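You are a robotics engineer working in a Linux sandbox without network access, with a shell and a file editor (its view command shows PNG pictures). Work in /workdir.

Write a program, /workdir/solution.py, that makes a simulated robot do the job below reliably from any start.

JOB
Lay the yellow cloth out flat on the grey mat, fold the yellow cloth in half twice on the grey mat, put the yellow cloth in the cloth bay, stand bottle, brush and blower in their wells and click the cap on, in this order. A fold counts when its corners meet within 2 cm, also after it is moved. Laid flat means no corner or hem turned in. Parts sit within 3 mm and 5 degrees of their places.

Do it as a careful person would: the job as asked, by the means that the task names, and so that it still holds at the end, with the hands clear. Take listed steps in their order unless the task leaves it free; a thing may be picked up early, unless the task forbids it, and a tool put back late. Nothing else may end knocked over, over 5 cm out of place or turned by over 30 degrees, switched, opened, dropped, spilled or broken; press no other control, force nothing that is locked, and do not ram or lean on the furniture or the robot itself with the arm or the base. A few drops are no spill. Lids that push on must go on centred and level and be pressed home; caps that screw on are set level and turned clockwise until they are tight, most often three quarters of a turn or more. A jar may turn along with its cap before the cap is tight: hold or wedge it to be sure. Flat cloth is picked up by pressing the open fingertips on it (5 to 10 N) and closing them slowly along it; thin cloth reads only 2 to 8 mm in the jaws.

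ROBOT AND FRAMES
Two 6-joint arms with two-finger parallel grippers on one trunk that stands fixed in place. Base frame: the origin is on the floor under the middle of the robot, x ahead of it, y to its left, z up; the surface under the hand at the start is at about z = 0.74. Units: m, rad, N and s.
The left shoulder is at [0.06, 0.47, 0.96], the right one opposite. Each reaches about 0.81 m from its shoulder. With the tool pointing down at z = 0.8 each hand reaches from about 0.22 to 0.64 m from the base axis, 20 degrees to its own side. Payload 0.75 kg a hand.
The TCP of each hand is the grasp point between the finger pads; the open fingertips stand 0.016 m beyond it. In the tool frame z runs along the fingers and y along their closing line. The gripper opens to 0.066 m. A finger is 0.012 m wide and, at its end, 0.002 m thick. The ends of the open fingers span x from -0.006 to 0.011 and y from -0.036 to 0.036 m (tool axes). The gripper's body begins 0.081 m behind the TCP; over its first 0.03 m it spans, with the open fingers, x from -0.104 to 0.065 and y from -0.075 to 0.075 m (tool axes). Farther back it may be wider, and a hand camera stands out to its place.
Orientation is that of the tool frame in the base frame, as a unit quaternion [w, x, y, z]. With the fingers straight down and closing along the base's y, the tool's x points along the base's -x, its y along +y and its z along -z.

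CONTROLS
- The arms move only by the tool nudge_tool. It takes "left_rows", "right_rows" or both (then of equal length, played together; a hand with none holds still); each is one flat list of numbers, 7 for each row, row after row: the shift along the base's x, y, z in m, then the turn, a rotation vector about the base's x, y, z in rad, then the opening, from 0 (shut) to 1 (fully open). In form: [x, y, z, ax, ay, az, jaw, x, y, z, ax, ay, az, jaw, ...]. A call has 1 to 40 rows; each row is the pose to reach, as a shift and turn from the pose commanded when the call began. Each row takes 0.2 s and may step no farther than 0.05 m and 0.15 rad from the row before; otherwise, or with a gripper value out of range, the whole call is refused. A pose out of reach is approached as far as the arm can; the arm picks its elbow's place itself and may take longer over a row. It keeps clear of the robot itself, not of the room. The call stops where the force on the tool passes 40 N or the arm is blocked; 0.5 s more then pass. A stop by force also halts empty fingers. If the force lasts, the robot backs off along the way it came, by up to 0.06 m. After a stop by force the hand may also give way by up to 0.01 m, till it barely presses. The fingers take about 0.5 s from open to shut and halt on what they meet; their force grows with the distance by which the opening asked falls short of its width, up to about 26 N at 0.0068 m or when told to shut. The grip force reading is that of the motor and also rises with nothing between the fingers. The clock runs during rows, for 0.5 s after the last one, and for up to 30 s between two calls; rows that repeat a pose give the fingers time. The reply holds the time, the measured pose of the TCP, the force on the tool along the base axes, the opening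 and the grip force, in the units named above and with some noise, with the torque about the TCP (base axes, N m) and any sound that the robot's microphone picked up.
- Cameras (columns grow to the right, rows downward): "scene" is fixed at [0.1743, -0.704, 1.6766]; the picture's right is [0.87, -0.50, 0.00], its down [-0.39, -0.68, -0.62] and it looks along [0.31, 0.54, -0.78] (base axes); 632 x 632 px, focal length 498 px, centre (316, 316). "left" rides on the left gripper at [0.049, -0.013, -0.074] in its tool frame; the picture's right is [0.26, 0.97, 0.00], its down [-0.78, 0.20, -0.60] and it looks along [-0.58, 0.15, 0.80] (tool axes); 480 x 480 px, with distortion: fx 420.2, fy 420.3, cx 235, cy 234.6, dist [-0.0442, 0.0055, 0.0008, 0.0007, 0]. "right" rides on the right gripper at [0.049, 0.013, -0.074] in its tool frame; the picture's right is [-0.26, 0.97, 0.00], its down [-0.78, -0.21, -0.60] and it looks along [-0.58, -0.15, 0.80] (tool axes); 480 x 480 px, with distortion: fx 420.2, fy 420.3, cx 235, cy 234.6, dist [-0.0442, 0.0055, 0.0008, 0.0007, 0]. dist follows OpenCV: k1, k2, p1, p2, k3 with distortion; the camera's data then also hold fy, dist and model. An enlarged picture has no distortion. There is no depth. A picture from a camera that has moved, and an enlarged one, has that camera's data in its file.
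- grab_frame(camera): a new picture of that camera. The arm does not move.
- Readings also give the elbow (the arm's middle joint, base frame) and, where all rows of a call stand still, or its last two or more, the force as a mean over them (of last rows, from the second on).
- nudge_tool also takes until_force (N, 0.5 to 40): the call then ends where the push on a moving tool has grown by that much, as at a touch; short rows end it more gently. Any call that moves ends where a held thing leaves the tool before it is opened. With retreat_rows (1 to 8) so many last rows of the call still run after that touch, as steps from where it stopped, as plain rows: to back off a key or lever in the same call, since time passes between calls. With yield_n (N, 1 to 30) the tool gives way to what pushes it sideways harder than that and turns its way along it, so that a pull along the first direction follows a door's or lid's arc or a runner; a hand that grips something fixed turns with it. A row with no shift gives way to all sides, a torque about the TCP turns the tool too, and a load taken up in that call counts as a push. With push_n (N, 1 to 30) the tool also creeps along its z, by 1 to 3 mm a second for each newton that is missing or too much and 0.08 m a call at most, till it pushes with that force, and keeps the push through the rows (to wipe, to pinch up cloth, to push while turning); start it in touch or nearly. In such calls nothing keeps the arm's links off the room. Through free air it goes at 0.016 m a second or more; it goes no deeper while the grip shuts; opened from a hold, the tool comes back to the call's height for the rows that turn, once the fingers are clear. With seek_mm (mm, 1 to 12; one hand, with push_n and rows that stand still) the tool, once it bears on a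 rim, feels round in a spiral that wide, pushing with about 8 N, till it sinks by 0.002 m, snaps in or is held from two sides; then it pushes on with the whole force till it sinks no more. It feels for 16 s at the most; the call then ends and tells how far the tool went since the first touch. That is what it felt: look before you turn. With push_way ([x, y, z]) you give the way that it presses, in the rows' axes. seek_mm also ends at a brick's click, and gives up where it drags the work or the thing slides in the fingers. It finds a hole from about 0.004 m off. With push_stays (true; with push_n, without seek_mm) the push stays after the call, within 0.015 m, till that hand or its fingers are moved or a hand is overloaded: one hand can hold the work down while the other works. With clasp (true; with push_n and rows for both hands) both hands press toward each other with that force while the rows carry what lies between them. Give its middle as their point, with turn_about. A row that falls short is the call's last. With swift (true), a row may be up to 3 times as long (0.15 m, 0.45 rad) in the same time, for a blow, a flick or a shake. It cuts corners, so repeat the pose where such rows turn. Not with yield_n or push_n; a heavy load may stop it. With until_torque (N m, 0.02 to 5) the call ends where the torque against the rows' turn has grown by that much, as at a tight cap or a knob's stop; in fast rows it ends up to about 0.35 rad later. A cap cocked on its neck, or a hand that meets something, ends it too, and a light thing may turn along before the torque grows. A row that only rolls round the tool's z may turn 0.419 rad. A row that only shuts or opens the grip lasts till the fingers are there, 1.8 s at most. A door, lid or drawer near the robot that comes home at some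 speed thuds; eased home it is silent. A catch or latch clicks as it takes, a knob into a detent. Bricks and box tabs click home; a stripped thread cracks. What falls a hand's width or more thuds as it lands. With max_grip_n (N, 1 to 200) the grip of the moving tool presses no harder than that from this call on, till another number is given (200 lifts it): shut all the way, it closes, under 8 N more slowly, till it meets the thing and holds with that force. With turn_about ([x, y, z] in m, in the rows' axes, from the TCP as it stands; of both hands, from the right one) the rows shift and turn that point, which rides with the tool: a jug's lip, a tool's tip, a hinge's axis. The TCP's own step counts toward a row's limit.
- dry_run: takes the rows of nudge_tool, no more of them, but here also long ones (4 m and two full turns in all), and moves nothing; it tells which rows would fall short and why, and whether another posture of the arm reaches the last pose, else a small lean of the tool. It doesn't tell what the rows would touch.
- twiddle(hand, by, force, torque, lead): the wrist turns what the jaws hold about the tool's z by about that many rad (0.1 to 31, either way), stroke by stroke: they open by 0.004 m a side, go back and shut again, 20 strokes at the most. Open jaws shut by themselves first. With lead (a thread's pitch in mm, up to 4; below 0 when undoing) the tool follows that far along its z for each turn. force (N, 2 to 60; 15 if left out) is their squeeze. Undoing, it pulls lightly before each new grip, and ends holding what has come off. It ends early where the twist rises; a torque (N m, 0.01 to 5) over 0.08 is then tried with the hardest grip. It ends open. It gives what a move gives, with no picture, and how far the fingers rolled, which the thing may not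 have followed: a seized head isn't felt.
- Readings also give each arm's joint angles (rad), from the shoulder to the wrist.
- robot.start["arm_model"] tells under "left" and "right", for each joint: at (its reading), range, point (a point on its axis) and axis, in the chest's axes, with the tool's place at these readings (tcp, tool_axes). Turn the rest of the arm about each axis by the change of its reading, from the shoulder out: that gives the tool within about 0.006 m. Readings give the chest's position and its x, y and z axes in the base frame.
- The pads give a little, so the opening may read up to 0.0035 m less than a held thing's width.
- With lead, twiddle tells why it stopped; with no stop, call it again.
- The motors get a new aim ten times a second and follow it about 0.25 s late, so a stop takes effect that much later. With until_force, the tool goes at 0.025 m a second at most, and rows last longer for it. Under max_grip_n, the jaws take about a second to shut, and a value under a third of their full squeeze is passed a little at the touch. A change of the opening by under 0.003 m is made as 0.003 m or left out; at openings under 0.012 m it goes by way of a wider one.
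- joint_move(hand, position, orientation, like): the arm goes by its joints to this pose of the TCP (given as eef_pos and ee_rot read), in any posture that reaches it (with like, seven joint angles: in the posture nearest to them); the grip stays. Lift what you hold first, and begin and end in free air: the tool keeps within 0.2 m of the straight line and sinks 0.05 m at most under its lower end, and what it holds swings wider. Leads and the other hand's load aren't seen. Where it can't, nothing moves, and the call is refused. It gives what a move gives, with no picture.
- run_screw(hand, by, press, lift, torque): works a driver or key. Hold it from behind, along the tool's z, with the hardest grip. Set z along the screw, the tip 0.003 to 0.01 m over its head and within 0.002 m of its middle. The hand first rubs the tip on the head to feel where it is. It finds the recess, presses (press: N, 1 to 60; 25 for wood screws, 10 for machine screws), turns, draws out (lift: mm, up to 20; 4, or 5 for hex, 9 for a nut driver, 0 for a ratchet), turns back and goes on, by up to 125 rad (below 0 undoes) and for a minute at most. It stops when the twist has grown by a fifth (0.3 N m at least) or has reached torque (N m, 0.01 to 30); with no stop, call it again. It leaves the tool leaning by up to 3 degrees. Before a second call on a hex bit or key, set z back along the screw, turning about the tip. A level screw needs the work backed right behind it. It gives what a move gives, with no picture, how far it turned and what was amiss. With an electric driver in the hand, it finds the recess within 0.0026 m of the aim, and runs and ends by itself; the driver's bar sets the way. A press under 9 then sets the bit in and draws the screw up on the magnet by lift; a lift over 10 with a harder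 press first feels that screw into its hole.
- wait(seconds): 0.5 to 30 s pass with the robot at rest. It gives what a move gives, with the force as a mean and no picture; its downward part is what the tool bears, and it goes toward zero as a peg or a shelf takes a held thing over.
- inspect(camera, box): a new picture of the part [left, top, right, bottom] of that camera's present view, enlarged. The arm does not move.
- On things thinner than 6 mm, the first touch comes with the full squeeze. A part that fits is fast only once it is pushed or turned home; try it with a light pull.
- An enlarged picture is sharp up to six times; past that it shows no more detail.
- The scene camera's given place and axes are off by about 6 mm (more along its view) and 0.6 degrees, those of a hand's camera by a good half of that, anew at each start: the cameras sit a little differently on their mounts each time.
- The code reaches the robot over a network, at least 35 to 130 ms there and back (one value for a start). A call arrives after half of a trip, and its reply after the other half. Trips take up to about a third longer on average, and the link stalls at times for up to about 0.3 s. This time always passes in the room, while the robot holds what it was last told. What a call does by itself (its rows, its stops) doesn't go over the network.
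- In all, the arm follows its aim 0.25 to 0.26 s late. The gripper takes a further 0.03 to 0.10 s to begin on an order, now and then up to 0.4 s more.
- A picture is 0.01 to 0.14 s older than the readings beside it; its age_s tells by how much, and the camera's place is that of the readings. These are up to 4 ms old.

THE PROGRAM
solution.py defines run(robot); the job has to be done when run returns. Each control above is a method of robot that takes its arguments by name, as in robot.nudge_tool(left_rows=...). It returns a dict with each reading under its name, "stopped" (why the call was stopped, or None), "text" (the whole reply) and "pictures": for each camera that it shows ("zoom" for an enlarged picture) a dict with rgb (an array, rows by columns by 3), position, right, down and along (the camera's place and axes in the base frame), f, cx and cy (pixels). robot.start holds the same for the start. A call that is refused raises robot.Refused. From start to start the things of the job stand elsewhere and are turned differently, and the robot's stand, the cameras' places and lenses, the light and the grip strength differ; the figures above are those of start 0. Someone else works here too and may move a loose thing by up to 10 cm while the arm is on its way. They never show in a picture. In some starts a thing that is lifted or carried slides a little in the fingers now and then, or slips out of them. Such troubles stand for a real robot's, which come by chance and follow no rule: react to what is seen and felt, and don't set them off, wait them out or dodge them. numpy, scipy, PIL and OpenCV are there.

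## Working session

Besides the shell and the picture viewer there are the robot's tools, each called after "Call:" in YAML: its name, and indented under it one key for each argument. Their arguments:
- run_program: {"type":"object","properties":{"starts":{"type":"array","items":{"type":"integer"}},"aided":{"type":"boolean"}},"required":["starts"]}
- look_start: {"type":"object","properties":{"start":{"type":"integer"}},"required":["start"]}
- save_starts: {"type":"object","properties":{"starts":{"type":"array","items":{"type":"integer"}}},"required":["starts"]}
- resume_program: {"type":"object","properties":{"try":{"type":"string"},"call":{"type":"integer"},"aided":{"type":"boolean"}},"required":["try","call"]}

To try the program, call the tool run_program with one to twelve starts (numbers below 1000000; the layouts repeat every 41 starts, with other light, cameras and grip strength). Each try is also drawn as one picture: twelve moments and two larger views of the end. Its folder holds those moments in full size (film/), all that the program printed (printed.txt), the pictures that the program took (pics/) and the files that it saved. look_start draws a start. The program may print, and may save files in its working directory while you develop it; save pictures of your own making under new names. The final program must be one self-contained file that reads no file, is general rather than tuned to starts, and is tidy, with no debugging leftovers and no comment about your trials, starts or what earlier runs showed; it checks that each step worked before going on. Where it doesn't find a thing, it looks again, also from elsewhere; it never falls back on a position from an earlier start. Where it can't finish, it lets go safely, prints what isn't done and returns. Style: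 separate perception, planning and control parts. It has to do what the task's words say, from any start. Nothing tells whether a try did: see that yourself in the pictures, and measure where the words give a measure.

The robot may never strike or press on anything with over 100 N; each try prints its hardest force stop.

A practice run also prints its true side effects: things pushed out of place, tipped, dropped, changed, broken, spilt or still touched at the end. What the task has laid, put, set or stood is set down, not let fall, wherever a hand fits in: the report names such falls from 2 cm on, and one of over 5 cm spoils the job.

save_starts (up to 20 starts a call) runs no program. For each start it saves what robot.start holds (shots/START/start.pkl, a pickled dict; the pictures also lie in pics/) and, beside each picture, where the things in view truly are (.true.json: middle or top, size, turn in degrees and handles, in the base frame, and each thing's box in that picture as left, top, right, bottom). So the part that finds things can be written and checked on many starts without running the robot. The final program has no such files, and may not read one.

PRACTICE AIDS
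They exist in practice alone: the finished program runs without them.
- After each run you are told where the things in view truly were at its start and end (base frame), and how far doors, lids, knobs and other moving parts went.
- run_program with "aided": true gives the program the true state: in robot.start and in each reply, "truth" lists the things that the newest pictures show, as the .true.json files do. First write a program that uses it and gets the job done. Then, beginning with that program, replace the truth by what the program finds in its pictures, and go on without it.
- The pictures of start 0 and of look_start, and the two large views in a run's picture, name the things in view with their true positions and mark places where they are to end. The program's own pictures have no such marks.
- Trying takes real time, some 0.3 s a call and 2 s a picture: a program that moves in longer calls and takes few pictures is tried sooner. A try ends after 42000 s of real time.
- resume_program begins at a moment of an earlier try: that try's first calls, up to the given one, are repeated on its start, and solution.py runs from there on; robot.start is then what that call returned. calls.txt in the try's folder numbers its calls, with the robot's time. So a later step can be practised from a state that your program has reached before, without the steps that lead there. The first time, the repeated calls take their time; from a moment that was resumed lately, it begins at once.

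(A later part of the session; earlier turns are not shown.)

```bash
cd /workdir; cat src/a_head.py src/d_cloth.py src/m_control.py
```

```text
"""Pack the screen cleaning kit: spread and fold the cloth, stow it, stand the parts, click the cap on.

The file has five parts: the known shapes, kinematics, perception, planning, and control with the job itself.
All poses are true poses in a frame whose table top is z = TABLE; the arms' readings are mapped into it by a
calibration that the program makes from its own pictures.
"""
from copy import copy
from itertools import islice, permutations, product, tee

import cv2
import numpy as np
from scipy import ndimage
from scipy.optimize import least_squares
from scipy.spatial.transform import Rotation

HANDS = ("left", "right")
UP = np.array([0.0, 0.0, 1.0])

# ======================================================================================================
# Known shapes (m)
# ======================================================================================================
TABLE = 0.74
BOARD_TOP = 0.748
BAY_FLOOR = 0.752
CASE_TOP = 0.776
MAT_HALF = 0.2
CLOTH_SIDE = 0.315
STRIP_WIDTH = 0.153  # of the cloth folded once
LEAFLET_HALF, LEAFLET_LEAN, LEAFLET_TOP = 0.21, 0.35, TABLE + 0.27
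PLATFORM_FRONT, PLATFORM_TOP = 0.21, 0.835  # the robot's own platform
# In the case's frame the origin is the middle of the cloth bay and x points to the wells.
BOARD_BOX = (-0.176, 0.164, -0.13, 0.13)
CASE_BOX = (-0.102, 0.160, -0.103, 0.103)
BAY_HALF = 0.099
BLOCK_BOX = (0.099, 0.157, -0.1, 0.1)
WELLS = {"bottle": (0.128, 0.062, 0.0168), "brush": (0.128, 0.004, 0.0103), "blower": (0.128, -0.058, 0.0208)}
# The parts are solids of revolution. Rings from the foot up: height, radius, and the colour from there to the next ring.
PROFILES = {
    "bottle": [(0, 0.0148, "white"), (0.0015, 0.016, "white"), (0.03, 0.016, "teal"), (0.0665, 0.016, "white"),
               (0.073, 0.016, "white"), (0.0792, 0.0128, "white"), (0.0793, 0.0092, "white"), (0.0913, 0.0092, "white"),
               (0.0914, 0.006, "white"), (0.098, 0.006, "white"), (0.1025, 0.003, None)],
    "brush": [(0, 0.0084, "red"), (0.0012, 0.0095, "red"), (0.0474, 0.0095, "steel"), (0.0576, 0.0089, "bristle"),
              (0.0785, 0.0118, "bristle"), (0.084, 0.008, None)],
    "blower": [(0, 0.018, "black"), (0.0025, 0.02, "black"), (0.044, 0.02, "black"), (0.056, 0.017, "black"),
               (0.066, 0.0067, "orange"), (0.076, 0.0043, "orange"), (0.1, 0.002, None)],
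    "cap": [(0, 0.012, "teal"), (0.028, 0.012, None)]}
CAP_SEAT = 0.0792  # the height of the cap's rim on the bottle

JAW_SPAN = 0.066
TIP = np.array([0.004, 0.0, 0.016])  # middle of the fingertips in the tool frame
# Outline of the open +y finger as its camera sees it: inner edge, tip, outer edge.
FINGER = np.array([[-0.0211, 0.0379, -0.0455], [-0.0002, 0.0323, 0.0143], [0.0094, 0.0323, 0.0143],
                   [0.0094, 0.0347, 0.0143], [0.0186, 0.0533, -0.0305]])


class Failed(Exception):
    """A step could not be done."""
# ======================================================================================================
# Perception: the leaflet and the cloth
# ======================================================================================================
def ground_grid(corner, shape, cell, z):
    return at_height(np.asarray(corner) + cell * np.stack(np.indices(shape), -1), z)


def top_view(view, ground, arms):
    """The colours that a picture has at these points, and where it shows them unhidden by the robot."""
    pixels = view.project(ground)
    clear = view.shows(ground, 2) & (sample(robot_mask(view, arms).astype(np.float32), pixels) < 0.01)
    return sample(view.colours(), pixels), clear


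def find_leaflet(views, calibration):
    """The frame at the middle of the leaflet's foot, with x into the leaflet; None if it is not seen."""
    cell, corner, shape = 0.005, np.array([-0.05, -0.6]), (120, 240)
    ground = calibration.mat(ground_grid(corner, shape, cell, TABLE))
    white, seen = np.zeros(shape, np.float32), np.zeros(shape, np.float32)
    for view in views:
        colours, clear = top_view(view, ground, calibration.arm)
        table = table_colour(colours[clear])
        if table is not None:
            red, blue, light = (colours - table).transpose(2, 0, 1)
            white += clear & (red > 0.1) & (blue < -0.1) & (blue > -0.6) & (light > 0.05)
            seen += clear
    white /= np.maximum(seen, 1)
    local = ground_grid(-cell * np.array([20, 52]), (41, 105), cell, 0.0)
    best = (0.25, None)
    for yaw in np.radians(np.arange(-24, 25, 1.0)):
        x, y = (local @ rot_z(yaw))[..., :2].transpose(2, 0, 1)
        pattern = np.where((x > -0.02) & (x < 0.015) & (np.abs(y) < LEAFLET_HALF + 0.03), -1.0, 0.0)
        pattern[(x > 0) & (x < 0.015) & (np.abs(y) < LEAFLET_HALF)] = 1
        scores = cv2.matchTemplate(white, pattern.astype(np.float32), cv2.TM_CCORR) / (pattern > 0).sum()
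        if scores.max() > best[0]:
            index = np.array(np.unravel_index(scores.argmax(), scores.shape))
            best = (scores.max(), calibration.mat @ Pose(at_height(corner + cell * (index + [20, 52]), 0.0), rot_z(yaw)))
    return best[1]


class Tip:
    """A point where the cloth's outline turns sharply; `angles` are taken over 12, 30 and 70 mm of the outline."""

    def __init__(self, index, point, out, angles):
        self.index, self.point, self.out, self.angles = index, point, out, angles
        near, middle, far = np.degrees(angles)
        self.square = near < 125 and abs(middle - 90) < 22 and far > 65
        sharp = np.clip((150 - near) / 45, 0.1, 1)
        self.score = sharp * np.clip((135 - middle) / 35, 0.05, 1) * np.clip((150 - far) / 50, 0.2, 1)


class Outline:
    """The cloth's outline on a level plane: what is yellow in every picture that shows it."""
    CELL, CORNER, SHAPE = 0.002, np.array([0.17, -0.75]), (360, 720)

    def __init__(self, views, calibration, z=TABLE + 0.002):
        ground = ground_grid(self.CORNER, self.SHAPE, self.CELL, z)
        on_table = calibration.mat.inv()(ground)[..., 0] > -MAT_HALF - 0.018
        seen, cloth, vivid = np.zeros(self.SHAPE, bool), on_table, np.zeros(self.SHAPE, bool)
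        for view in views:
            colours, clear = top_view(view, ground, calibration.arm)
            red, blue = colours[..., 0], colours[..., 1]
            yellow = (blue < -0.36) & (red > -0.08) & (red < 0.45)
            seen, cloth, vivid = seen | clear, cloth & (yellow | ~clear), vivid | (clear & yellow & (blue < -0.7))
        labels, count = ndimage.label(ndimage.binary_closing(cloth & seen))
        sizes = ndimage.sum(vivid, labels, np.arange(1, count + 1))
        self.found = count > 0 and sizes.max() > 25
        if not self.found:
            return
        self.mask = ndimage.binary_fill_holes(labels == sizes.argmax() + 1)
        self.area = self.mask.sum() * self.CELL ** 2
        self.centre = ground[self.mask].mean(0)
        contours = cv2.findContours(self.mask.astype(np.uint8), cv2.RETR_EXTERNAL, cv2.CHAIN_APPROX_NONE)[0]
        cells = max(contours, key=len)[:, 0, ::-1]
        rim = ndimage.gaussian_filter1d(cells.astype(float), 0.8, axis=0, mode="wrap")
        lengths = np.r_[0, np.cumsum(norm(np.diff(np.vstack([rim, rim[:1]]), axis=0)))]
        rim = resample(np.vstack([rim, rim[:1]]), np.interp(np.arange(0, lengths[-1], 1.0), lengths, np.arange(len(lengths))))
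        self.known = ~ndimage.binary_dilation(~seen, iterations=3)[tuple(np.round(rim).astype(int).T)]
        self.points = at_height(self.CORNER + self.CELL * rim, TABLE)
        self.angles = [self.inner_angles(reach) for reach in (0.012, 0.03, 0.07)]
        self.tips = self.find_tips()

    def inner_angles(self, reach):
        steps = int(round(reach / self.CELL))
        back, on = (unit(np.roll(self.points, s, 0) - self.points) for s in (steps, -steps))
        return np.arctan2(np.cross(on, back)[:, 2], (on * back).sum(1)) % (2 * np.pi), back, on

    def tip_at(self, index):
        _, back, on = self.angles[1]
        return Tip(index, self.points[index], -unit(back[index] + on[index]), [angles[0][index] for angles in self.angles])

    def find_tips(self):
        near, middle, _ = (angles[0] for angles in self.angles)
        turn = near + 0.5 * middle
        clear = ndimage.minimum_filter1d(self.known, 7, mode="wrap")
        peaks = (turn == ndimage.minimum_filter1d(turn, 17, mode="wrap")) & (near < 2.55) & (middle < 2.6) & clear
        return [self.tip_at(index) for index in np.flatnonzero(peaks)]

    def tip_near(self, point):
        """The best tip near a point, or else the nearest place on the outline."""
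        near = [tip for tip in self.tips if norm(tip.point - at_height(point, TABLE)) < 0.04]
        return max(near, key=lambda tip: tip.score) if near else self.tip_at(norm(self.points - point).argmin())

    def gaps(self):
        """The middle of each stretch of the outline that no picture showed, the longest first."""
        labels, count = ndimage.label(~self.known)
        stretches = sorted((self.points[labels == k + 1] for k in range(count)), key=len, reverse=True)
        return [stretch.mean(0) for stretch in stretches if len(stretch) > 4]

    def between(self, a, b):
        """The outline from tip a to tip b, counter-clockwise."""
        return np.roll(self.points, -a.index, 0)[:(b.index - a.index) % len(self.points) + 1]


class Sheet:
    """Four straight edges fitted to an outline. Corners: near right, far right, far left, near left."""

    def __init__(self, outline):
        points = outline.points[outline.known]
        box = at_height(cv2.boxPoints(cv2.minAreaRect(points[:, :2].astype(np.float32))), TABLE)
        corners = box[np.argsort([bearing(corner - box.mean(0)) for corner in box])]
        for _ in range(3):
            starts, ways = corners, unit(np.roll(corners, -1, 0) - corners)
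            offsets = np.einsum("nkj,kj->nk", points[:, None] - starts, np.cross(ways, UP))
            owner, lines = np.abs(offsets).argmin(1), []
            for k in range(4):
                side = points[owner == k] if (owner == k).sum() > 5 else np.roll(corners, -k, 0)[:2]
                vx, vy, x, y = cv2.fitLine((side[:, :2] * 1000).astype(np.float32), cv2.DIST_HUBER, 1.5, 0.01, 0.001)[:, 0]
                lines.append(np.cross([x / 1000, y / 1000, 1], [vx, vy, 0]))
            meetings = np.cross(np.roll(lines, 1, 0), lines)
            if np.abs(meetings[:, 2]).min() > 0.5:
                corners = at_height(meetings[:, :2] / meetings[:, 2:], TABLE)
        self.corners, self.centre = corners, corners.mean(0)
        self.sides = norm(np.roll(corners, -1, 0) - corners)  # right, far, left, near
        self.across = unit(corners[2] + corners[3] - corners[0] - corners[1])
        self.ahead = np.cross(self.across, UP)
        self.ragged = np.abs(offsets).min(1).max()  # the outline's largest departure from the edges
        self.blunt = np.array([norm(points - corner).min() for corner in corners])  # what each corner lacks

    def size_error(self, deep, wide):
        return np.abs(self.sides - [deep, wide, deep, wide]).max()


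class Square:
    """What the whole cloth would cover, laid along as much of the outline as it can be; it may be a little skew.

    Corners: near right, far right, far left, near left. The rim has 16 places from each corner on."""

    def __init__(self, outline, trusted=np.zeros(3)):
        """The edge that faces the direction `trusted` is preferred."""
        points, middles = outline.points[outline.known] - outline.centre, np.arange(-0.08, 0.08, 0.001)

        def two_edges(angle):
            along = points @ heading(angle) - middles[:, None]
            beyond = np.abs(along) - CLOTH_SIDE / 2 + 0.002
            scores = (np.exp(-(beyond / 0.005) ** 2) * (1 + 0.3 * np.sign(along) * (heading(angle) @ trusted))
                      - np.clip(beyond / 0.008 - 1, 0, 1)).sum(1)
            return scores.max(), angle, middles[scores.argmax()]
        yaw = max(np.radians(np.arange(-45, 45, 1.5)), key=lambda angle: two_edges(angle)[0] + two_edges(angle + np.pi / 2)[0])
        scores, angles, offsets = np.transpose([max(two_edges(yaw + quarter + more) for more in np.radians(np.arange(-5, 5.1, 0.25)))
                                                for quarter in (0, np.pi / 2)])
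        self.support = scores.sum() * outline.CELL / (4 * CLOTH_SIDE)  # the share of its rim that the outline follows
        signs = np.array([[-1, -1], [1, -1], [1, 1], [-1, 1]])
        self.corners = outline.centre + at_height((offsets + CLOTH_SIDE / 2 * signs) @ np.linalg.inv([heading(a)[:2] for a in angles]).T, 0)
        self.corners[:, 2] = TABLE
        self.pose = Pose(self.corners.mean(0), rot_z(angles.mean() - np.pi / 4))
        self.skew = angles[1] - angles[0] - np.pi / 2  # above zero, the near right and far left corners are too far apart
        self.rim = np.linspace(self.corners, np.roll(self.corners, -1, 0), 16, endpoint=False).transpose(1, 0, 2).reshape(-1, 3)
        self.lack = norm(self.rim[:, None] - outline.points).min(1)  # how far each place on the rim is from the cloth

    def faults(self, allowed):
        """The corners, and the worst place of each edge between them, where cloth is lacking."""
        edges = [first + 3 + self.lack[first + 3:first + 14].argmax() for first in (0, 16, 32, 48)]
        return ([place for place in (0, 16, 32, 48) if self.lack[place] > allowed + 0.001]
                + [place for place in edges if self.lack[place] > allowed and 3 < place % 16 < 13])

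    def outward(self, place):
        corner = 16 * (place // 16)
        return unit((self.rim[place] if place == corner else self.rim[corner + 8]) - self.pose.p)
# ======================================================================================================
# Control: moving the arms and taking pictures
# ======================================================================================================
class Rig:
    """The robot. It follows paths of joint readings, with each joint's aim led by its sag and friction."""
    ROW_TIME, ROW_SHIFT, ROW_TURN, CALL_ROWS = 0.2, 0.048, 0.145, 40

    def __init__(self, robot):
        self.robot = robot
        self.calibration = self.room = None
        self.slack = {hand: np.zeros(6) for hand in HANDS}  # where each aim lies within its joint's friction, -1 to 1
        self.load = {hand: None for hand in HANDS}
        self.sounds = []
        self.read(robot.start)
        self.jaw = {hand: float(np.clip(self.opening[hand] / JAW_SPAN, 0, 1)) for hand in HANDS}

    def read(self, reply):
        self.reply = reply
        self.listen(reply)
        self.joints = {hand: np.array(reply[hand + "_joint angles"])[[0, 1, 3, 4, 5, 6]]
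                       * [SIDE[hand], 1, 1, SIDE[hand], 1, SIDE[hand]] for hand in HANDS}
        self.opening = {hand: reply[hand + "_opening"] for hand in HANDS}
        self.force = {hand: np.array(reply.get(hand + "_mean force", reply[hand + "_wrist_force"])) for hand in HANDS}

    def listen(self, reply):
        if reply.get("heard"):
            self.sounds.append(str(reply["heard"]))

    def arm(self, hand):
        return self.calibration.arm[hand] if self.calibration else ArmModel(hand, np.zeros(18))

    def tool(self, hand):
        return self.arm(hand).tool(self.joints[hand])

    def tip(self, hand):
        return self.tool(hand)(TIP)

    def view(self, camera, picture):
        view = View(camera, picture, self.joints, self.opening)
        if self.calibration:
            view.pose = self.calibration.camera_pose(view)
        return view

    def look(self, camera, box=None):
        if box is None:
            reply = self.robot.grab_frame(camera=camera)
        else:
            reply = self.robot.inspect(camera=camera, box=[int(round(edge)) for edge in box])
        self.listen(reply)
        return self.view(camera, next(iter(reply["pictures"].values())))

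    def wait(self, seconds):
        self.read(self.robot.wait(seconds=seconds))

    def aim(self, hand, q):
        sag, friction = servo_lead(hand, q)
        return q + sag + 0.9 * friction * self.slack[hand]

    def timed(self, paths, speed):
        """The paths at one point a row, eased in and out."""
        costs = []
        for hand, path in paths.items():
            poses = [forward(hand, q) for q in path]
            gaps = np.array([a.gap(b) for a, b in zip(poses, poses[1:])])
            costs += [gaps[:, 0] / speed, gaps[:, 1] / min(0.65, 8 * speed), np.abs(np.diff(path, axis=0)).max(1) / 0.9]
        clock = np.r_[0, np.cumsum(np.max(costs, 0) / self.ROW_TIME + 1e-6)]
        ramp = 2.5 if speed > 0.06 else 1.0
        for count in range(1, 2000):
            pace = np.minimum(1, np.minimum(np.arange(count) + 1, count - np.arange(count)) / ramp)
            if pace.sum() >= clock[-1]:
                break
        places = np.interp(np.cumsum(pace) / pace.sum() * clock[-1], clock, np.arange(len(clock)))
        return {hand: resample(path, places) for hand, path in paths.items()}

    def play(self, tracks, jaws=None, **options):
        """Send the hands through joint readings, one a row. `jaws`: an opening for each row, by hand."""
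        count = len(next(iter(tracks.values())))
        aims = {}
        for hand, track in tracks.items():
            last = self.joints[hand]
            aims[hand] = [np.r_[self.aim(hand, last), self.jaw[hand]]]
            for q, jaw in zip(track, (jaws or {}).get(hand, [self.jaw[hand]] * count)):
                self.slack[hand] = np.clip(self.slack[hand] + (q - last) / 0.0012, -1, 1)
                aims[hand].append(np.r_[self.aim(hand, q), jaw])
                last = q
        places = [0.0]
        for k in range(count):
            gaps = np.array([forward(hand, rows[k]).gap(forward(hand, rows[k + 1])) for hand, rows in aims.items()])
            pieces = int((gaps / [self.ROW_SHIFT, self.ROW_TURN]).max()) + 1
            places += list(k + np.arange(1, pieces + 1) / pieces)
        aims = {hand: resample(rows, places) for hand, rows in aims.items()}
        for first in range(0, len(places) - 1, self.CALL_ROWS):
            rows = {}
            for hand, part in aims.items():
                origin = forward(hand, part[first])
                rows[hand] = [(pose.p - origin.p, rot_log(pose.r @ origin.r.T), row[6])
                              for row in part[first + 1:first + 1 + self.CALL_ROWS] for pose in [forward(hand, row)]]
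            if self.send(rows, **options):
                break
        return self.reply["stopped"]

    def send(self, rows, **options):
        """One call with rows of (shift, turn, opening) by hand. Gives why it was stopped, or None."""
        flat = {hand + "_rows": [float(v) for shift, turn, jaw in part for v in (*shift, *turn, np.clip(jaw, 0, 1))]
                for hand, part in rows.items()}
        self.read(self.robot.nudge_tool(**flat, **options))
        for hand, part in rows.items():
            self.jaw[hand] = float(part[-1][2])
        return self.reply["stopped"]

    def follow(self, paths, speed=0.2, hold=0, jaws=None, **options):
        """Follow paths together; `jaws` are openings taken up on the way."""
        tracks = {hand: np.vstack([track] + [track[-1]] * hold) for hand, track in self.timed(stretch_paths(paths), speed).items()}
        rows = {hand: [jaw] * len(tracks[hand]) for hand, jaw in (jaws or {}).items()}
        return self.play(tracks, rows, **options)

    def glide(self, poses, speed=0.15, **options):
        """Move along straight lines. `poses`: for each hand a list of the same length."""
        last, counts = {hand: self.tool(hand) for hand in poses}, []
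        for stage in zip(*poses.values()):
            counts.append(max(steps_between(last[hand], pose) for hand, pose in zip(poses, stage)))
            last = dict(zip(poses, stage))
        paths = {hand: straight_path(self.arm(hand), self.joints[hand], way, counts) for hand, way in poses.items()}
        if any(path is None for path in paths.values()):
            raise Failed("a pose is out of reach")
        return self.follow(paths, speed, **options)

    def shift(self, shifts, speed, jaws=None):
        """Shift each hand by the first of its shifts that it can reach; failing that, as far as the arm gets."""
        poses = {hand: next(([pose] for by in options for pose in [self.tool(hand).shifted(by)]
                             if straight_path(self.arm(hand), self.joints[hand], [pose]) is not None), None)
                 for hand, options in shifts.items()}
        try:
            if None not in poses.values():
                return self.glide(poses, speed, jaws=jaws)
        except Failed:
            pass
        return self.send({hand: [(t * options[0], LEVEL, (jaws or self.jaw)[hand]) for t in np.linspace(0.2, 1, 5)]
                          for hand, options in shifts.items()})

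    def withdraw(self, hands, by=0.055):
        """Draw the hands back along their fingers, and towards their shoulders if reach demands it."""
        self.shift({hand: [by * (share * unit(at_height(SHOULDER[hand] - tool.p, 0)) - tool.r[:, 2]) for share in np.arange(0, 1.6, 0.2)]
                    for hand in hands for tool in [self.tool(hand)]}, 0.08)

    def route(self, goals):
        """Stages of paths to the goals: both hands at once if they pass each other, else one after the other."""
        choices = [tee(free_paths(self.room, hand, self.joints[hand], goal, self.opening[hand], self.load[hand]), 1)[0]
                   for hand, goal in goals.items()]
        least = min(0.02, self.room.arms_apart(self.joints) - 0.003, self.room.arms_apart({**self.joints, **goals}) - 0.003)
        for count in (1, None):
            for paths in product(*(islice(copy(choice), count) for choice in choices)):
                paths = dict(zip(goals, paths))
                for groups in ([list(goals)], [[hand] for hand in goals], [[hand] for hand in reversed(goals)]):
                    joints, stages, gap = dict(self.joints), [], np.inf
                    for group in groups:
                        stages.append(stretch_paths({hand: paths[hand] for hand in group}))
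                        for step in zip(*stages[-1].values()):
                            joints.update(zip(group, step))
                            gap = min(gap, self.room.arms_apart(joints))
                    if gap >= least:
                        return stages
        return None

    def travel(self, goals, speed=0.22, jaws=None, **options):
        """Go to joint readings by a free way, if need be by way of the resting poses."""
        if not goals:
            return
        stages = self.route(goals)
        for hand in goals:
            detour = None if stages else self.route({hand: resting_joints(self.room, hand)})
            if detour:
                self.follow(detour[0], speed)
                stages = self.route(goals)
        if not stages:
            raise Failed("the arms have no free way")
        for stage in stages:
            if self.follow(stage, speed, jaws={hand: jaw for hand, jaw in (jaws or {}).items() if hand in stage}, **options):
                raise Failed("an arm was stopped on its way: " + self.reply["stopped"])

    def settle(self, poses, within=0.001, tries=4):
        """Correct the hands' poses in free air until they are there."""
        for _ in range(tries):
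            goals = {hand: self.arm(hand).joints(pose, self.joints[hand]) for hand, pose in poses.items()
                     if np.dot(self.tool(hand).gap(pose), [1, 0.06]) > within}
            goals = {hand: np.array([q, q]) for hand, q in goals.items() if q is not None}
            if not goals:
                break
            self.play(goals)

    def grip(self, jaws, rows=1, **options):
        """Bring the jaws to these openings, evenly over so many rows, with the arms still."""
        return self.send({hand: [(np.zeros(3), np.zeros(3), value) for value in np.linspace(self.jaw[hand], jaw, rows + 1)[1:]]
                          for hand, jaw in jaws.items()}, **options)

    def sight(self, targets, distance, **how):
        """Pictures of a target from each named hand."""
        goals = {}
        for hand, target in targets.items():
            others = {**self.joints, **goals} if goals or len(targets) == 1 else None
            goal = plan_view(self.room, hand, target, distance, others, load=self.load[hand], **how)
            if goal is not None:
                goals[hand] = goal
        return self.look_from(goals)

    def look_from(self, goals):
        """Take the hands to these joint readings, and a picture from each."""
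        self.travel(goals, hold=1, jaws={hand: 1.0 for hand in goals if self.load[hand] is None})
        return [self.learn(hand) for hand in goals]

    def learn(self, hand):
        """A picture from a hand. As long as the case is untouched, it also improves the calibration."""
        view = self.look(hand)
        if self.room.pushed_case is None:
            self.calibration.add(view)
        return view

    def rest(self, *hands):
        self.travel({hand: resting_joints(self.room, hand) for hand in hands})
```

```bash
cd /workdir; cat src/k_plan.py src/p_survey.py dev/devrun.py dev/runner.py
```

```text
# ======================================================================================================
# Planning: the room and paths through it
# ======================================================================================================
ARM_GAP = 0.03
LEAST_WRIST_BEND = 0.3  # nearer to straight, the wrist would have to spin
LEVEL = np.zeros(3)
AHEAD, LEFTWARD = heading(0), heading(np.pi / 2)


def finger_points(opening):
    """Points on the edges of both fingers, in the tool frame."""
    tip = np.array([[-0.001, 0, 0.0155], [0.010, 0, 0.0155], [0.010, 0.003, 0.0155], [-0.001, 0.003, 0.0155]])
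    root = np.array([[-0.022, 0.005, -0.046], [0.022, 0.005, -0.046], [0.022, 0.027, -0.046], [-0.022, 0.027, -0.046]])
    edges = np.linspace(tip, root, 7)
    points = np.vstack([edges.reshape(-1, 3), (edges[:, 2] + edges[:, 3]) / 2]) + [0, opening / 2, 0]
    return np.vstack([points, points * [1, -1, 1]])


class Room:
    """What the arms must keep clear of: the table, the platform, the case, the leaflet and the loose parts."""

    def __init__(self, calibration):
        self.calibration = calibration
        self.parts, self.bay_filled = {}, False
        self.pushed_case = None  # the case's frame, once it has been touched
        self.leaflet, self.leaflet_half = calibration.mat @ Pose([MAT_HALF - 0.075, 0, 0], np.eye(3)), 0.36

    @property
    def case(self):
        return self.pushed_case or self.calibration.case

    def on_table(self, point):
        """Whether a point is over the part of the table that the job's things can be on."""
        x, y, _ = self.calibration.case.inv()(point)
        before_leaflet = self.leaflet.inv()(point)[0] < 0 or abs(self.leaflet.inv()(point)[1]) > self.leaflet_half
        return bool(-0.225 < x < 0.32 and -0.36 < y < 0.8 and before_leaflet)

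    def distance(self, points, skip=()):
        """How far points are from all but the table."""
        in_case, (x, y, z) = self.case.inv()(points), self.leaflet.inv()(points).T
        before = (z - TABLE) * np.sin(LEAFLET_LEAN) - x * np.cos(LEAFLET_LEAN)
        gaps = [np.maximum(before, np.maximum(z - LEAFLET_TOP, np.abs(y) - self.leaflet_half))]
        if "case" not in skip:
            to_wall = BAY_HALF - np.abs(in_case[:, :2]).max(1)
            outside = np.minimum(box_distance(in_case, CASE_BOX, CASE_TOP), box_distance(in_case, BOARD_BOX, BOARD_TOP))
            gaps.append(np.where((to_wall > 0) & (not self.bay_filled), np.hypot(to_wall, np.maximum(z - CASE_TOP, 0)), outside))
        gaps += [part.distance(points) for name, part in self.parts.items() if name not in skip]
        return np.min(gaps, 0)

    def clearance(self, hand, q, opening=JAW_SPAN, skip=(), load=None):
        """The arm's least gap to the room; its fingers may touch the table. `load`: balls in the tool frame."""
        arm = self.calibration.arm[hand]
        tool = arm.tool(q)
        centres, radii = (column[FINGER_BALLS:-10] for column in robot_balls(arm, q))
        gaps = [np.minimum(self.distance(centres, skip), centres[:, 2] - TABLE) - radii,
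                box_distance(centres, (-1, PLATFORM_FRONT - 0.03, -1, 1), PLATFORM_TOP) - radii,
                self.distance(tool(finger_points(opening)), skip)]
        if load is not None:
            gaps.append(self.distance(tool(load[:, :3]), skip) - load[:, 3])
        return min(gap.min() for gap in gaps)

    def arms_apart(self, joints):
        (a, a_radii), (b, b_radii) = (robot_balls(self.calibration.arm[hand], joints[hand]) for hand in HANDS)
        return (norm(a[:, None] - b[None]) - a_radii[:, None] - b_radii[None]).min()

    def admits(self, hand, pose, opening, margin=0.01, joints=None, **options):
        """The joint readings for a pose that is well within reach and clear, also of the other arm's `joints`."""
        arm = self.calibration.arm[hand]
        q = arm.joints(pose)
        farther = pose.shifted(0.016 * unit(at_height(pose.p - SHOULDER[hand], 0)))
        if q is None or q[4] < LEAST_WRIST_BEND or arm.joints(farther) is None:
            return None
        if joints is not None and self.arms_apart({**joints, hand: q}) < ARM_GAP:
            return None
        return q if self.clearance(hand, q, opening, **options) >= margin else None


def straight_path(arm, q, poses, counts=None):
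    """Joint readings that take the tool from q along straight lines through the poses, or None."""
    path, last = [q], arm.tool(q)
    for k, pose in enumerate(poses):
        count = counts[k] if counts else steps_between(last, pose)
        for t in np.arange(1, count + 1) / count:
            q = arm.joints(last.towards(pose, t), path[-1])
            if q is None or np.abs(q - path[-1]).max() > 0.6:
                return None
            path.append(q)
        last = pose


def steps_between(a, b):
    shift, turn = a.gap(b)
    return int(max(shift / 0.015, turn / 0.06)) + 1


def joint_path(q, goal):
    return np.linspace(q, goal, int(np.abs(goal - q).max() / 0.04) + 2)


def stretch_paths(paths):
    """Resample the hands' paths to one length."""
    count = max(len(path) for path in paths.values())
    return {hand: resample(path, np.linspace(0, len(path) - 1, count)) for hand, path in paths.items()}


def resample(path, places):
    return np.column_stack([np.interp(places, np.arange(len(path)), column) for column in np.transpose(path)])


def free_paths(room, hand, q, goal, opening, load=None):
    """Paths from q to the goal's joints that keep clear of the room, the shortest first."""
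    arm = room.calibration.arm[hand]
    ends = [room.clearance(hand, end, opening, load=load) for end in (q, goal)]
    low = min(arm.tool(end).p[2] for end in (q, goal))
    for height in (0.0, 0.87, 0.93, 1.0, 1.07, 1.14):
        legs = []
        for end in (q, goal):
            pose = arm.tool(end)
            inward = unit(at_height(SHOULDER[hand] - pose.p, 0)) * max(0, height - pose.p[2])
            options = (straight_path(arm, end, [Pose(at_height(pose.p + share * inward, max(pose.p[2], height)), pose.r)])
                       for share in (0, 0.3, 0.7))
            legs.append(next((leg for leg in options if leg is not None), None))
        if legs[0] is None or legs[1] is None:
            continue
        across = joint_path(legs[0][-1], legs[1][-1])
        tight = [(legs[0], min(ends[0], 0.02) - 0.004), (across, min(*ends, 0.035) - 0.003),
                 (legs[1], min(ends[1], 0.02) - 0.004)]
        if (all(room.clearance(hand, step, opening, load=load) >= margin for leg, margin in tight for step in leg)
                and all(arm.tool(step).p[2] >= max(min(low, 0.9) - 0.01, 0.83) for step in across)):
            yield np.vstack([legs[0], across[1:], legs[1][-2::-1]])


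def looking_pose(hand, target, turn, distance):
    """The tool pose with this turn whose camera has the target in the free middle of its picture."""
    mount = CAMERA_MOUNT[hand]
    sight = turn @ mount.r @ unit([-0.03 * SIDE[hand], -0.14, 1])
    return Pose(target - distance * sight - turn @ mount.p, turn)


def plan_view(room, hand, target, distance, joints=None, swing=0.0, tilt=-0.3, roll=0.0, load=None):
    """Joint readings from which the hand's camera sees the target, as nearly as asked as the arm can; or None."""
    options = sorted(((abs(more) + 0.6 * abs(turn) + 5 * nearer, more, turn, nearer) for nearer in (0, 0.06, 0.12)
                      for more in (0, -0.15, 0.15, 0.3, 0.45, 0.6, 0.8, 1.0) for turn in (0, 0.4, -0.4, 0.9, -0.9)))
    for _, more, turn, nearer in options:
        facing = bearing(target - SHOULDER[hand]) + swing + turn
        pose = looking_pose(hand, target, tool_turn(facing, tilt + more, roll), max(distance - nearer, 0.17))
        q = room.admits(hand, pose, JAW_SPAN, 0.035, joints, load=load)
        if q is not None and pose.p[2] > TABLE + 0.06:
            return q
    return None


def resting_joints(room, hand):
    return room.calibration.arm[hand].joints(Pose([0.36, -0.42 * SIDE[hand], 1.07], tool_turn(0.0)))
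# ======================================================================================================
# Control: the first look round
# ======================================================================================================
# Looks as (x, y of the target, distance, swing, tilt, roll): the right hand's in the case's frame, the left's in the mat's.
SURVEY = [{"right": (-0.13, 0.0, 0.42, 0.0, -0.35, 0.0), "left": (0.0, 0.12, 0.42, 0.0, -0.3, 0.0)},
          {"right": (-0.12, -0.13, 0.38, -0.8, -0.15, 0.0)},
          {"right": (-0.12, 0.13, 0.38, 0.7, -0.15, 0.0), "left": (0.0, 0.1, 0.33, 0.5, 0.2, -0.5)},
          {"right": (0.05, 0.0, 0.3, -0.7, 0.0, -0.3), "left": (-0.05, 0.1, 0.3, -0.5, 0.1, 0.6)},
          {"right": (0.0, 0.3, 0.3, 0.3, 0.2, -0.6), "left": (0.0, 0.2, 0.4, -0.2, -0.2, -0.3)}]


def survey(rig):
    """Find the mat, the case and the leaflet, and calibrate both arms. Gives the pictures taken."""
    views = [rig.view(camera, picture) for camera, picture in rig.robot.start["pictures"].items()]
    arms = {hand: rig.arm(hand) for hand in HANDS}
    places = find_fixtures(views, arms)
    for facing in (0.0, 0.6, -0.6):
        if places is None:
            rig.follow({hand: joint_path(rig.joints[hand], arms[hand].joints(Pose([0.36, -0.3 * SIDE[hand], 1.1], tool_turn(facing))))
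                        for hand in HANDS}, hold=1)
            views += [rig.look(camera) for camera in ("scene",) + HANDS]
            places = find_fixtures(views, arms)
    if places is None:
        raise Failed("the mat and the case are not to be seen")
    calibration = rig.calibration = Calibration(*places)
    room = rig.room = Room(calibration)
    for view in sorted(views, key=lambda view: view.camera != "scene"):
        if view.camera in HANDS:
            calibration.add_fingers(view)
        calibration.add(view)
    frames = {"right": "case", "left": "mat"}
    for looks in SURVEY:
        goals = {}
        for hand, (x, y, distance, *how) in looks.items():
            target = calibration.fixtures[frames[hand]]([x, y, TABLE])
            goal = plan_view(room, hand, target, distance, {**rig.joints, **goals} if goals else None, *how)
            goals.update({} if goal is None else {hand: goal})
        views += rig.look_from(goals)
    leaflet = find_leaflet(views, calibration)
    if leaflet is not None:
        room.leaflet, room.leaflet_half = leaflet, LEAFLET_HALF + 0.02
    for x, roll in ((0.33, 0.0), (0.5, 2.7)):  # the postures of the second fold
        holds = {hand: Hold([x, -0.07 - 0.13 * SIDE[hand], 0.93], -SIDE[hand] * roll, 0.75 * SIDE[hand] * LEFTWARD) for hand in HANDS}
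        goals = {hand: room.admits(hand, hold.pose, JAW_SPAN, 0.03) for hand, hold in holds.items()}
        views += rig.look_from({hand: goal for hand, goal in goals.items() if goal is not None})
    for view in views:
        view.pose = calibration.camera_pose(view)
    calibration.grey = mat_grey(views, calibration)
    return views
"""logging harness around src"""
import sys,time,traceback; sys.path.insert(0,'/workdir/dev')
from exp import *
import lib
class Log:
    def __init__(s,robot):
        s.robot=robot; s.truth={}; s.L=[]; s.t0=time.time(); s.f=open('log.txt','w'); s.g=open('trace.txt','w'); s.clock=0; s.n=0; s.stage='start'; s.rig=None; s.events=[]
        s.note(robot.start)
        for n in ('nudge_tool','wait','grab_frame','inspect'):
            def wrapf(f):
                def g(**k):
                    r=f(**k); s.n+=1; s.note(r); s.trace(k,r); return r
                return g
            setattr(robot,n,wrapf(getattr(robot,n)))
        look=Rig.look
        def look2(rig,cam,box=None):
            v=look(rig,cam,box); s.L.append(dict(v=v,stage=s.stage,n=s.n,clock=s.clock,truth=dict(s.truth))); return v
        Rig.look=look2
    def note(s,r):
        s.clock=r.get('clock',s.clock)
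        for t in r.get('truth') or []: s.truth[t['name']]=t
        if r.get('stopped'): s.p('STOP',r['stopped'])
        for k in r:
            if 'sound' in k or 'hear' in k: s.p('SOUND',k,r[k])
        if any(x in r.get('text','') for x in ('click','thud','sound','heard')): s.p('TEXT',[l for l in r['text'].split('\n') if any(x in l for x in ('click','thud','sound','heard'))],[k for k in r if not k.startswith(('left','right'))])
    def trace(s,k,r):
        if 'left_wrist_force' in r: print(s.n,'%.1f'%s.clock,{a:(len(b)//7 if a.endswith('rows') else b) for a,b in k.items()},*[(h[0],r3(r[h+'_eef_pos']),[round(x) for x in r[h+'_wrist_force']],r[h+'_opening']) for h in HANDS],r.get('stopped') or '',file=s.g,flush=True)
    def p(s,*a): print('[%d %.0f]'%(s.n,s.clock),' '.join(map(str,a)).replace('np.float64','').replace('np.True_','True').replace('np.False_','False'),file=s.f,flush=True)
    def P(s,*a): s.p(*a); print('[%.0f]'%s.clock,*a)
    def mine(s,p): return s.rig.calibration.case(np.array(p)-np.r_[s.bay,0])
    def cloth(s):
        t=s.truth['yellow cloth']; return s.mine(t['own_corners']),t['lies_open']
    def wrap(s,cls,name,after=None,before=None):
        f=getattr(cls,name)
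        def g(self,*a,**k):
            if before: before(self,*a,**k)
            try: r=f(self,*a,**k)
            except Exception as e: s.p(name,'raised',repr(e)); raise
            if after: after(self,r,*a,**k)
            return r
        setattr(cls,name,g)
    def zoom(s,c,r=.3):
        v=s.scene; px=v.project(c); h=min(r*v.focal[0]/norm(c-v.pose.p),315); px=np.clip(px,h,631-h)
        return s.rig.look('scene',[px[0]-h,px[1]-h,px[0]+h,px[1]+h])
    def save(s):
        out=[]
        for e in s.L:
            d=e['v'].__dict__.copy(); d['pose']=(d['pose'].p,d['pose'].r); d['read']=(d['read'].p,d['read'].r); d['rgb']=cv2.imencode('.png',d['rgb'])[1].tobytes()
            out.append({**{k:v for k,v in e.items() if k!='v'},'view':d})
        cal=s.rig.calibration; lf=s.rig.room.leaflet
        pickle.dump(dict(L=out,cal=(cal.rough,cal.errors,cal.covariance),bay=getattr(s,'bay',None),events=s.events,leaflet=(lf.p,lf.r)),open('dev.pkl','wb'))
        print('real',round(time.time()-s.t0))
def load_dev(run):
    D=pickle.load(open(f'/workdir/runs/{run}/dev.pkl','rb'))
    cal=Calibration(D['cal'][0][:3],D['cal'][0][3:]); cal.adopt(D['cal'][1]); cal.covariance=D['cal'][2]; D['cal']=cal
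    for e in D['L']:
        v=View.__new__(View); v.__dict__.update(e['view']); v.pose=Pose(*v.pose); v.read=Pose(*v.read); v.rgb=cv2.imdecode(np.frombuffer(v.rgb,np.uint8),1); e['v']=v
    D['mine']=lambda p: cal.case(np.array(p)-np.r_[D['bay'],0])
    return D
def dev_start(d,rig,parts=True):
    d.rig=rig; d.bay=np.array(d.truth['cloth bay']['top'][:2]); d.views=views=survey(rig); cal=rig.calibration
    d.scene=[v for v in views if v.camera=='scene'][0]; lf=rig.room.leaflet
    d.p('doubt',[round(cal.doubt(h,cal.mat([0,.1*-SIDE[h],.78]))*1000,1) for h in HANDS],len(views),len(cal.sightings),'leaflet',r3(cal.mat.inv()(lf.p)),round(np.degrees(bearing(lf.r[:,0]))))
    if parts: true_parts(d)
def true_shape(C):
    """side lengths, skew in degrees, heights"""
    K=C[np.argsort([bearing(c-C.mean(0)) for c in C])]; D=norm((K[:2]-K[2:])[:,:2])
    return 'sides',r3(norm((K-np.roll(K,-1,0))[:,:2])),'skew %.1f'%np.degrees((D[0]-D[1])/CLOTH_SIDE/2**.5),'z',r3(K[:,2]-TABLE),'at',r3(C.mean(0)[:2])
def watch_cloth(d):
    def state(): C,o=d.cloth(); return r3(C),o
    def held(w): 
        C=d.cloth()[0]; return {h[0]:(int(norm(C-w.rig.tip(h)).argmin()),r3(norm(C-w.rig.tip(h)).min()),r3(w.rig.tip(h)),w.rig.opening[h]) for h in w.held}
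    d.held=held
    def after_outline(w,o,*a,**k):
        C,op=d.cloth(); d.events.append(dict(kind='outline',stage=d.stage,n=d.n,points=o.points,known=o.known,centre=o.centre,area=o.area,C=C,open=op,tips=[(t.index,t.point,t.out,t.angles) for t in o.tips]))
        if d.stage=='spread' and o.area>.7*CLOTH_SIDE**2: d.p('outline area %.2f'%(o.area/CLOTH_SIDE**2),'open',op,*true_shape(C))
        else: d.p('outline area %.2f'%(o.area/CLOTH_SIDE**2),state(),[(round(t.score,2),int(norm(C-t.point).argmin()),r3(norm((C-t.point)[:,:2]).min())) for t in o.tips if t.score>.2])
        if d.stage!='spread':
            sh=Sheet(o); d.p('   sheet',r3(sh.sides),'ragged',r3(sh.ragged),'blunt',r3(sh.blunt))
    d.wrap(ClothWork,'outline',after_outline)
    d.wrap(Square,'faults',lambda q,r,a:d.p('   square support %.2f skew %.1f'%(q.support,np.degrees(q.skew)),'corners',r3(q.lack[::16]),'faults',{int(k):r3(q.lack[k]) for k in r}))
    d.wrap(ClothWork,'pinch',lambda w,r,*a,**k:d.p('pinched',held(w),state()),lambda w,holds,jaws,*a,**k:d.p('pinch',{h[0]:(r3(x.tip),round(x.facing,2),round(norm(x.lean),2),jaws[h]) for h,x in holds.items()}))
    d.wrap(ClothWork,'carry',lambda w,r,*a,**k:d.p('carried',held(w),state()))
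    d.wrap(ClothWork,'stretch',lambda w,r,*a,**k:d.p('stretched',r3(r),held(w)))
    d.wrap(ClothWork,'release',lambda w,r,*a,**k:d.p('released',state()))
    def laid(w,r,*a,**k): d.p('ACT spread_once',{a:round(float(b),3) for a,b in getattr(w,'v',{}).items()},'fullness',w.fullness,'travel',w.travel); w.v={}
    d.wrap(ClothWork,'spread_once',laid)
    d.wrap(ClothWork,'draw',lambda w,r,o,q,m:d.p('ACT draw',r3((m-q.pose.p)[:2])))
    d.wrap(ClothWork,'unskew',lambda w,r,o,q,s:d.p('ACT unskew %.1f'%np.degrees(s)))
    d.wrap(ClothWork,'slip_out',lambda w,r,h,s:(w.rig.look(h),d.p('slipped out',h,state())))
    d.wrap(ClothWork,'sweep',lambda w,r,q,c:d.p('ACT sweep',int(c),state()))
    d.wrap(ClothWork,'stroke',None,lambda w,S:d.p('stroke',{h[0]:(r3(a.tip[:2]),r3(b.tip[:2]),round(norm(a.lean),2)) for h,(a,b) in S.items()}))
    d.wrap(ClothWork,'pinch_edge',lambda w,r,*a,**k:d.p('pinched',held(w),state()),lambda w,*a:d.p('pinch edge',state()))
    d.wrap(ClothWork,'scoop',lambda w,r,h,s,k:(d.p('scooped',h,r3(w.rig.tip(h)),w.rig.opening[h],state()),w.rig.look(h)))
    def hang(rig,r,*a,**k):
        if d.work.held: d.p('hang',held(d.work),state()); d.zoom(np.mean([rig.tip(h) for h in d.work.held],0)-.1*UP,.27)
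    d.wrap(Rig,'wait',hang)
def misses(C):
    D=norm(C[:,None]-C[None]); return r3(D[np.triu_indices(4,1)])

def dev_resume(d,rig,run):
    """take the calibration of an earlier try"""
    d.rig=rig
    if isinstance(run,int): cal=load_cal(run); d.bay=cal.bay; pic=pickle.load(open(f'/workdir/dev/cal_{run}.pkl','rb'))[4]; lf=None
    else: D=load_dev(run); cal=D['cal']; d.bay=D['bay']; lf=Pose(*D['leaflet']); pic=pickle.load(open(f'/workdir/shots/{int(run.split("start")[1])}/start.pkl','rb'))['pictures']['scene']
    rig.calibration=cal; rig.room=Room(cal); d.scene=rig.view('scene',pic)
    for h in HANDS:
        if d.robot.start[h+'_grasp_force']>5: rig.jaw[h]=0.
    if lf is not None: rig.room.leaflet,rig.room.leaflet_half=lf,LEAFLET_HALF+.02
    rig.look('scene'); true_parts(d)
def watch_parts(d):
    def true(n):
        t=d.truth.get(FULL[n]); 
        return (d.mine(t['centre']),round(t['tilt'],1)) if t else (np.zeros(3),None)
    def err(part): c,tilt=true(part.name); return 'err',(np.round((part.middle-c)*1e4)/10).tolist(),'tilt',tilt,'seen',round(np.degrees(np.arccos(np.clip(part.axis[2],-1,1))),1)
    d.perr=err
    def case_err(w):
        t=d.truth['cloth bay']; c=d.mine(t['top']); return r3((w.room.case.p-c)[:2]),r3((c-w.calibration.case.p)[:2])
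    d.wrap(PartWork,'examine',lambda w,r,n:d.p('examined',n,r3(w.calibration.case.inv()(r.middle)[:2]),*err(r)))
    d.wrap(PartWork,'search',lambda w,r,n:d.P('searched',n,*err(r)))
    d.wrap(PartWork,'pick',lambda w,r,g:d.p('picked',g.part.name,'pitch',g.pitch,'opening',w.rig.opening['right'],w.rig.reply['right_grasp_force'],'held',r3(w.held.p)))
    d.wrap(PartWork,'look_in_hand',lambda w,r,p,lifted=True:d.p('in hand' if lifted else 'gripped','case',case_err(w),(np.round(w.held.p*1e4)/10).tolist(),*err(Part(p.name,w.rig.tool('right')@w.held))))
    d.wrap(PartWork,'let_go',lambda w,r,g:d.p('let go',g.part.name,r3(w.calibration.case.inv()(w.room.parts[g.part.name].pose.p))))
    d.wrap(PartWork,'sits',lambda w,r,n,*a:d.P('sits',n,r,'true',(np.round((true(n)[0]-seat_of(w.room,n).middle)*1e4)/10).tolist(),true(n)[1]))
    d.wrap(PartWork,'find_case',lambda w,r:d.p('case',case_err(w)))
    d.wrap(PartWork,'press_cap'); d.wrap(PartWork,'sink'); d.wrap(PartWork,'set_aside')
import sys; sys.path.insert(0,'/workdir/dev')
from devrun import *
def run(robot):
    seed=seed_of(); name=None
    for f in sorted(glob.glob(f'/workdir/queue/{seed}_*.py')):
        try: os.rename(f,f+'.taken'); name=f; break
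        except OSError: pass
    code=open(name+'.taken').read() if name else open('/workdir/queue/all.py').read()
    open('job.py','w').write(code); print(name,time.strftime('%X'))
    d=Log(robot); rig=Rig(robot); G=dict(globals(),d=d,rig=rig,robot=robot,seed=seed,rng=np.random.default_rng(seed))
    try: exec(compile(open('/workdir/dev/jobs.py').read(),'jobs.py','exec'),G); exec(compile(code,'job.py','exec'),G)
    except Exception as e:
        d.P('ERR',[(f.filename.split("/")[-1],f.lineno) for f in traceback.extract_tb(sys.exc_info()[2])[1:] if 'devrun' not in f.filename],repr(e))
    finally: d.save()
```

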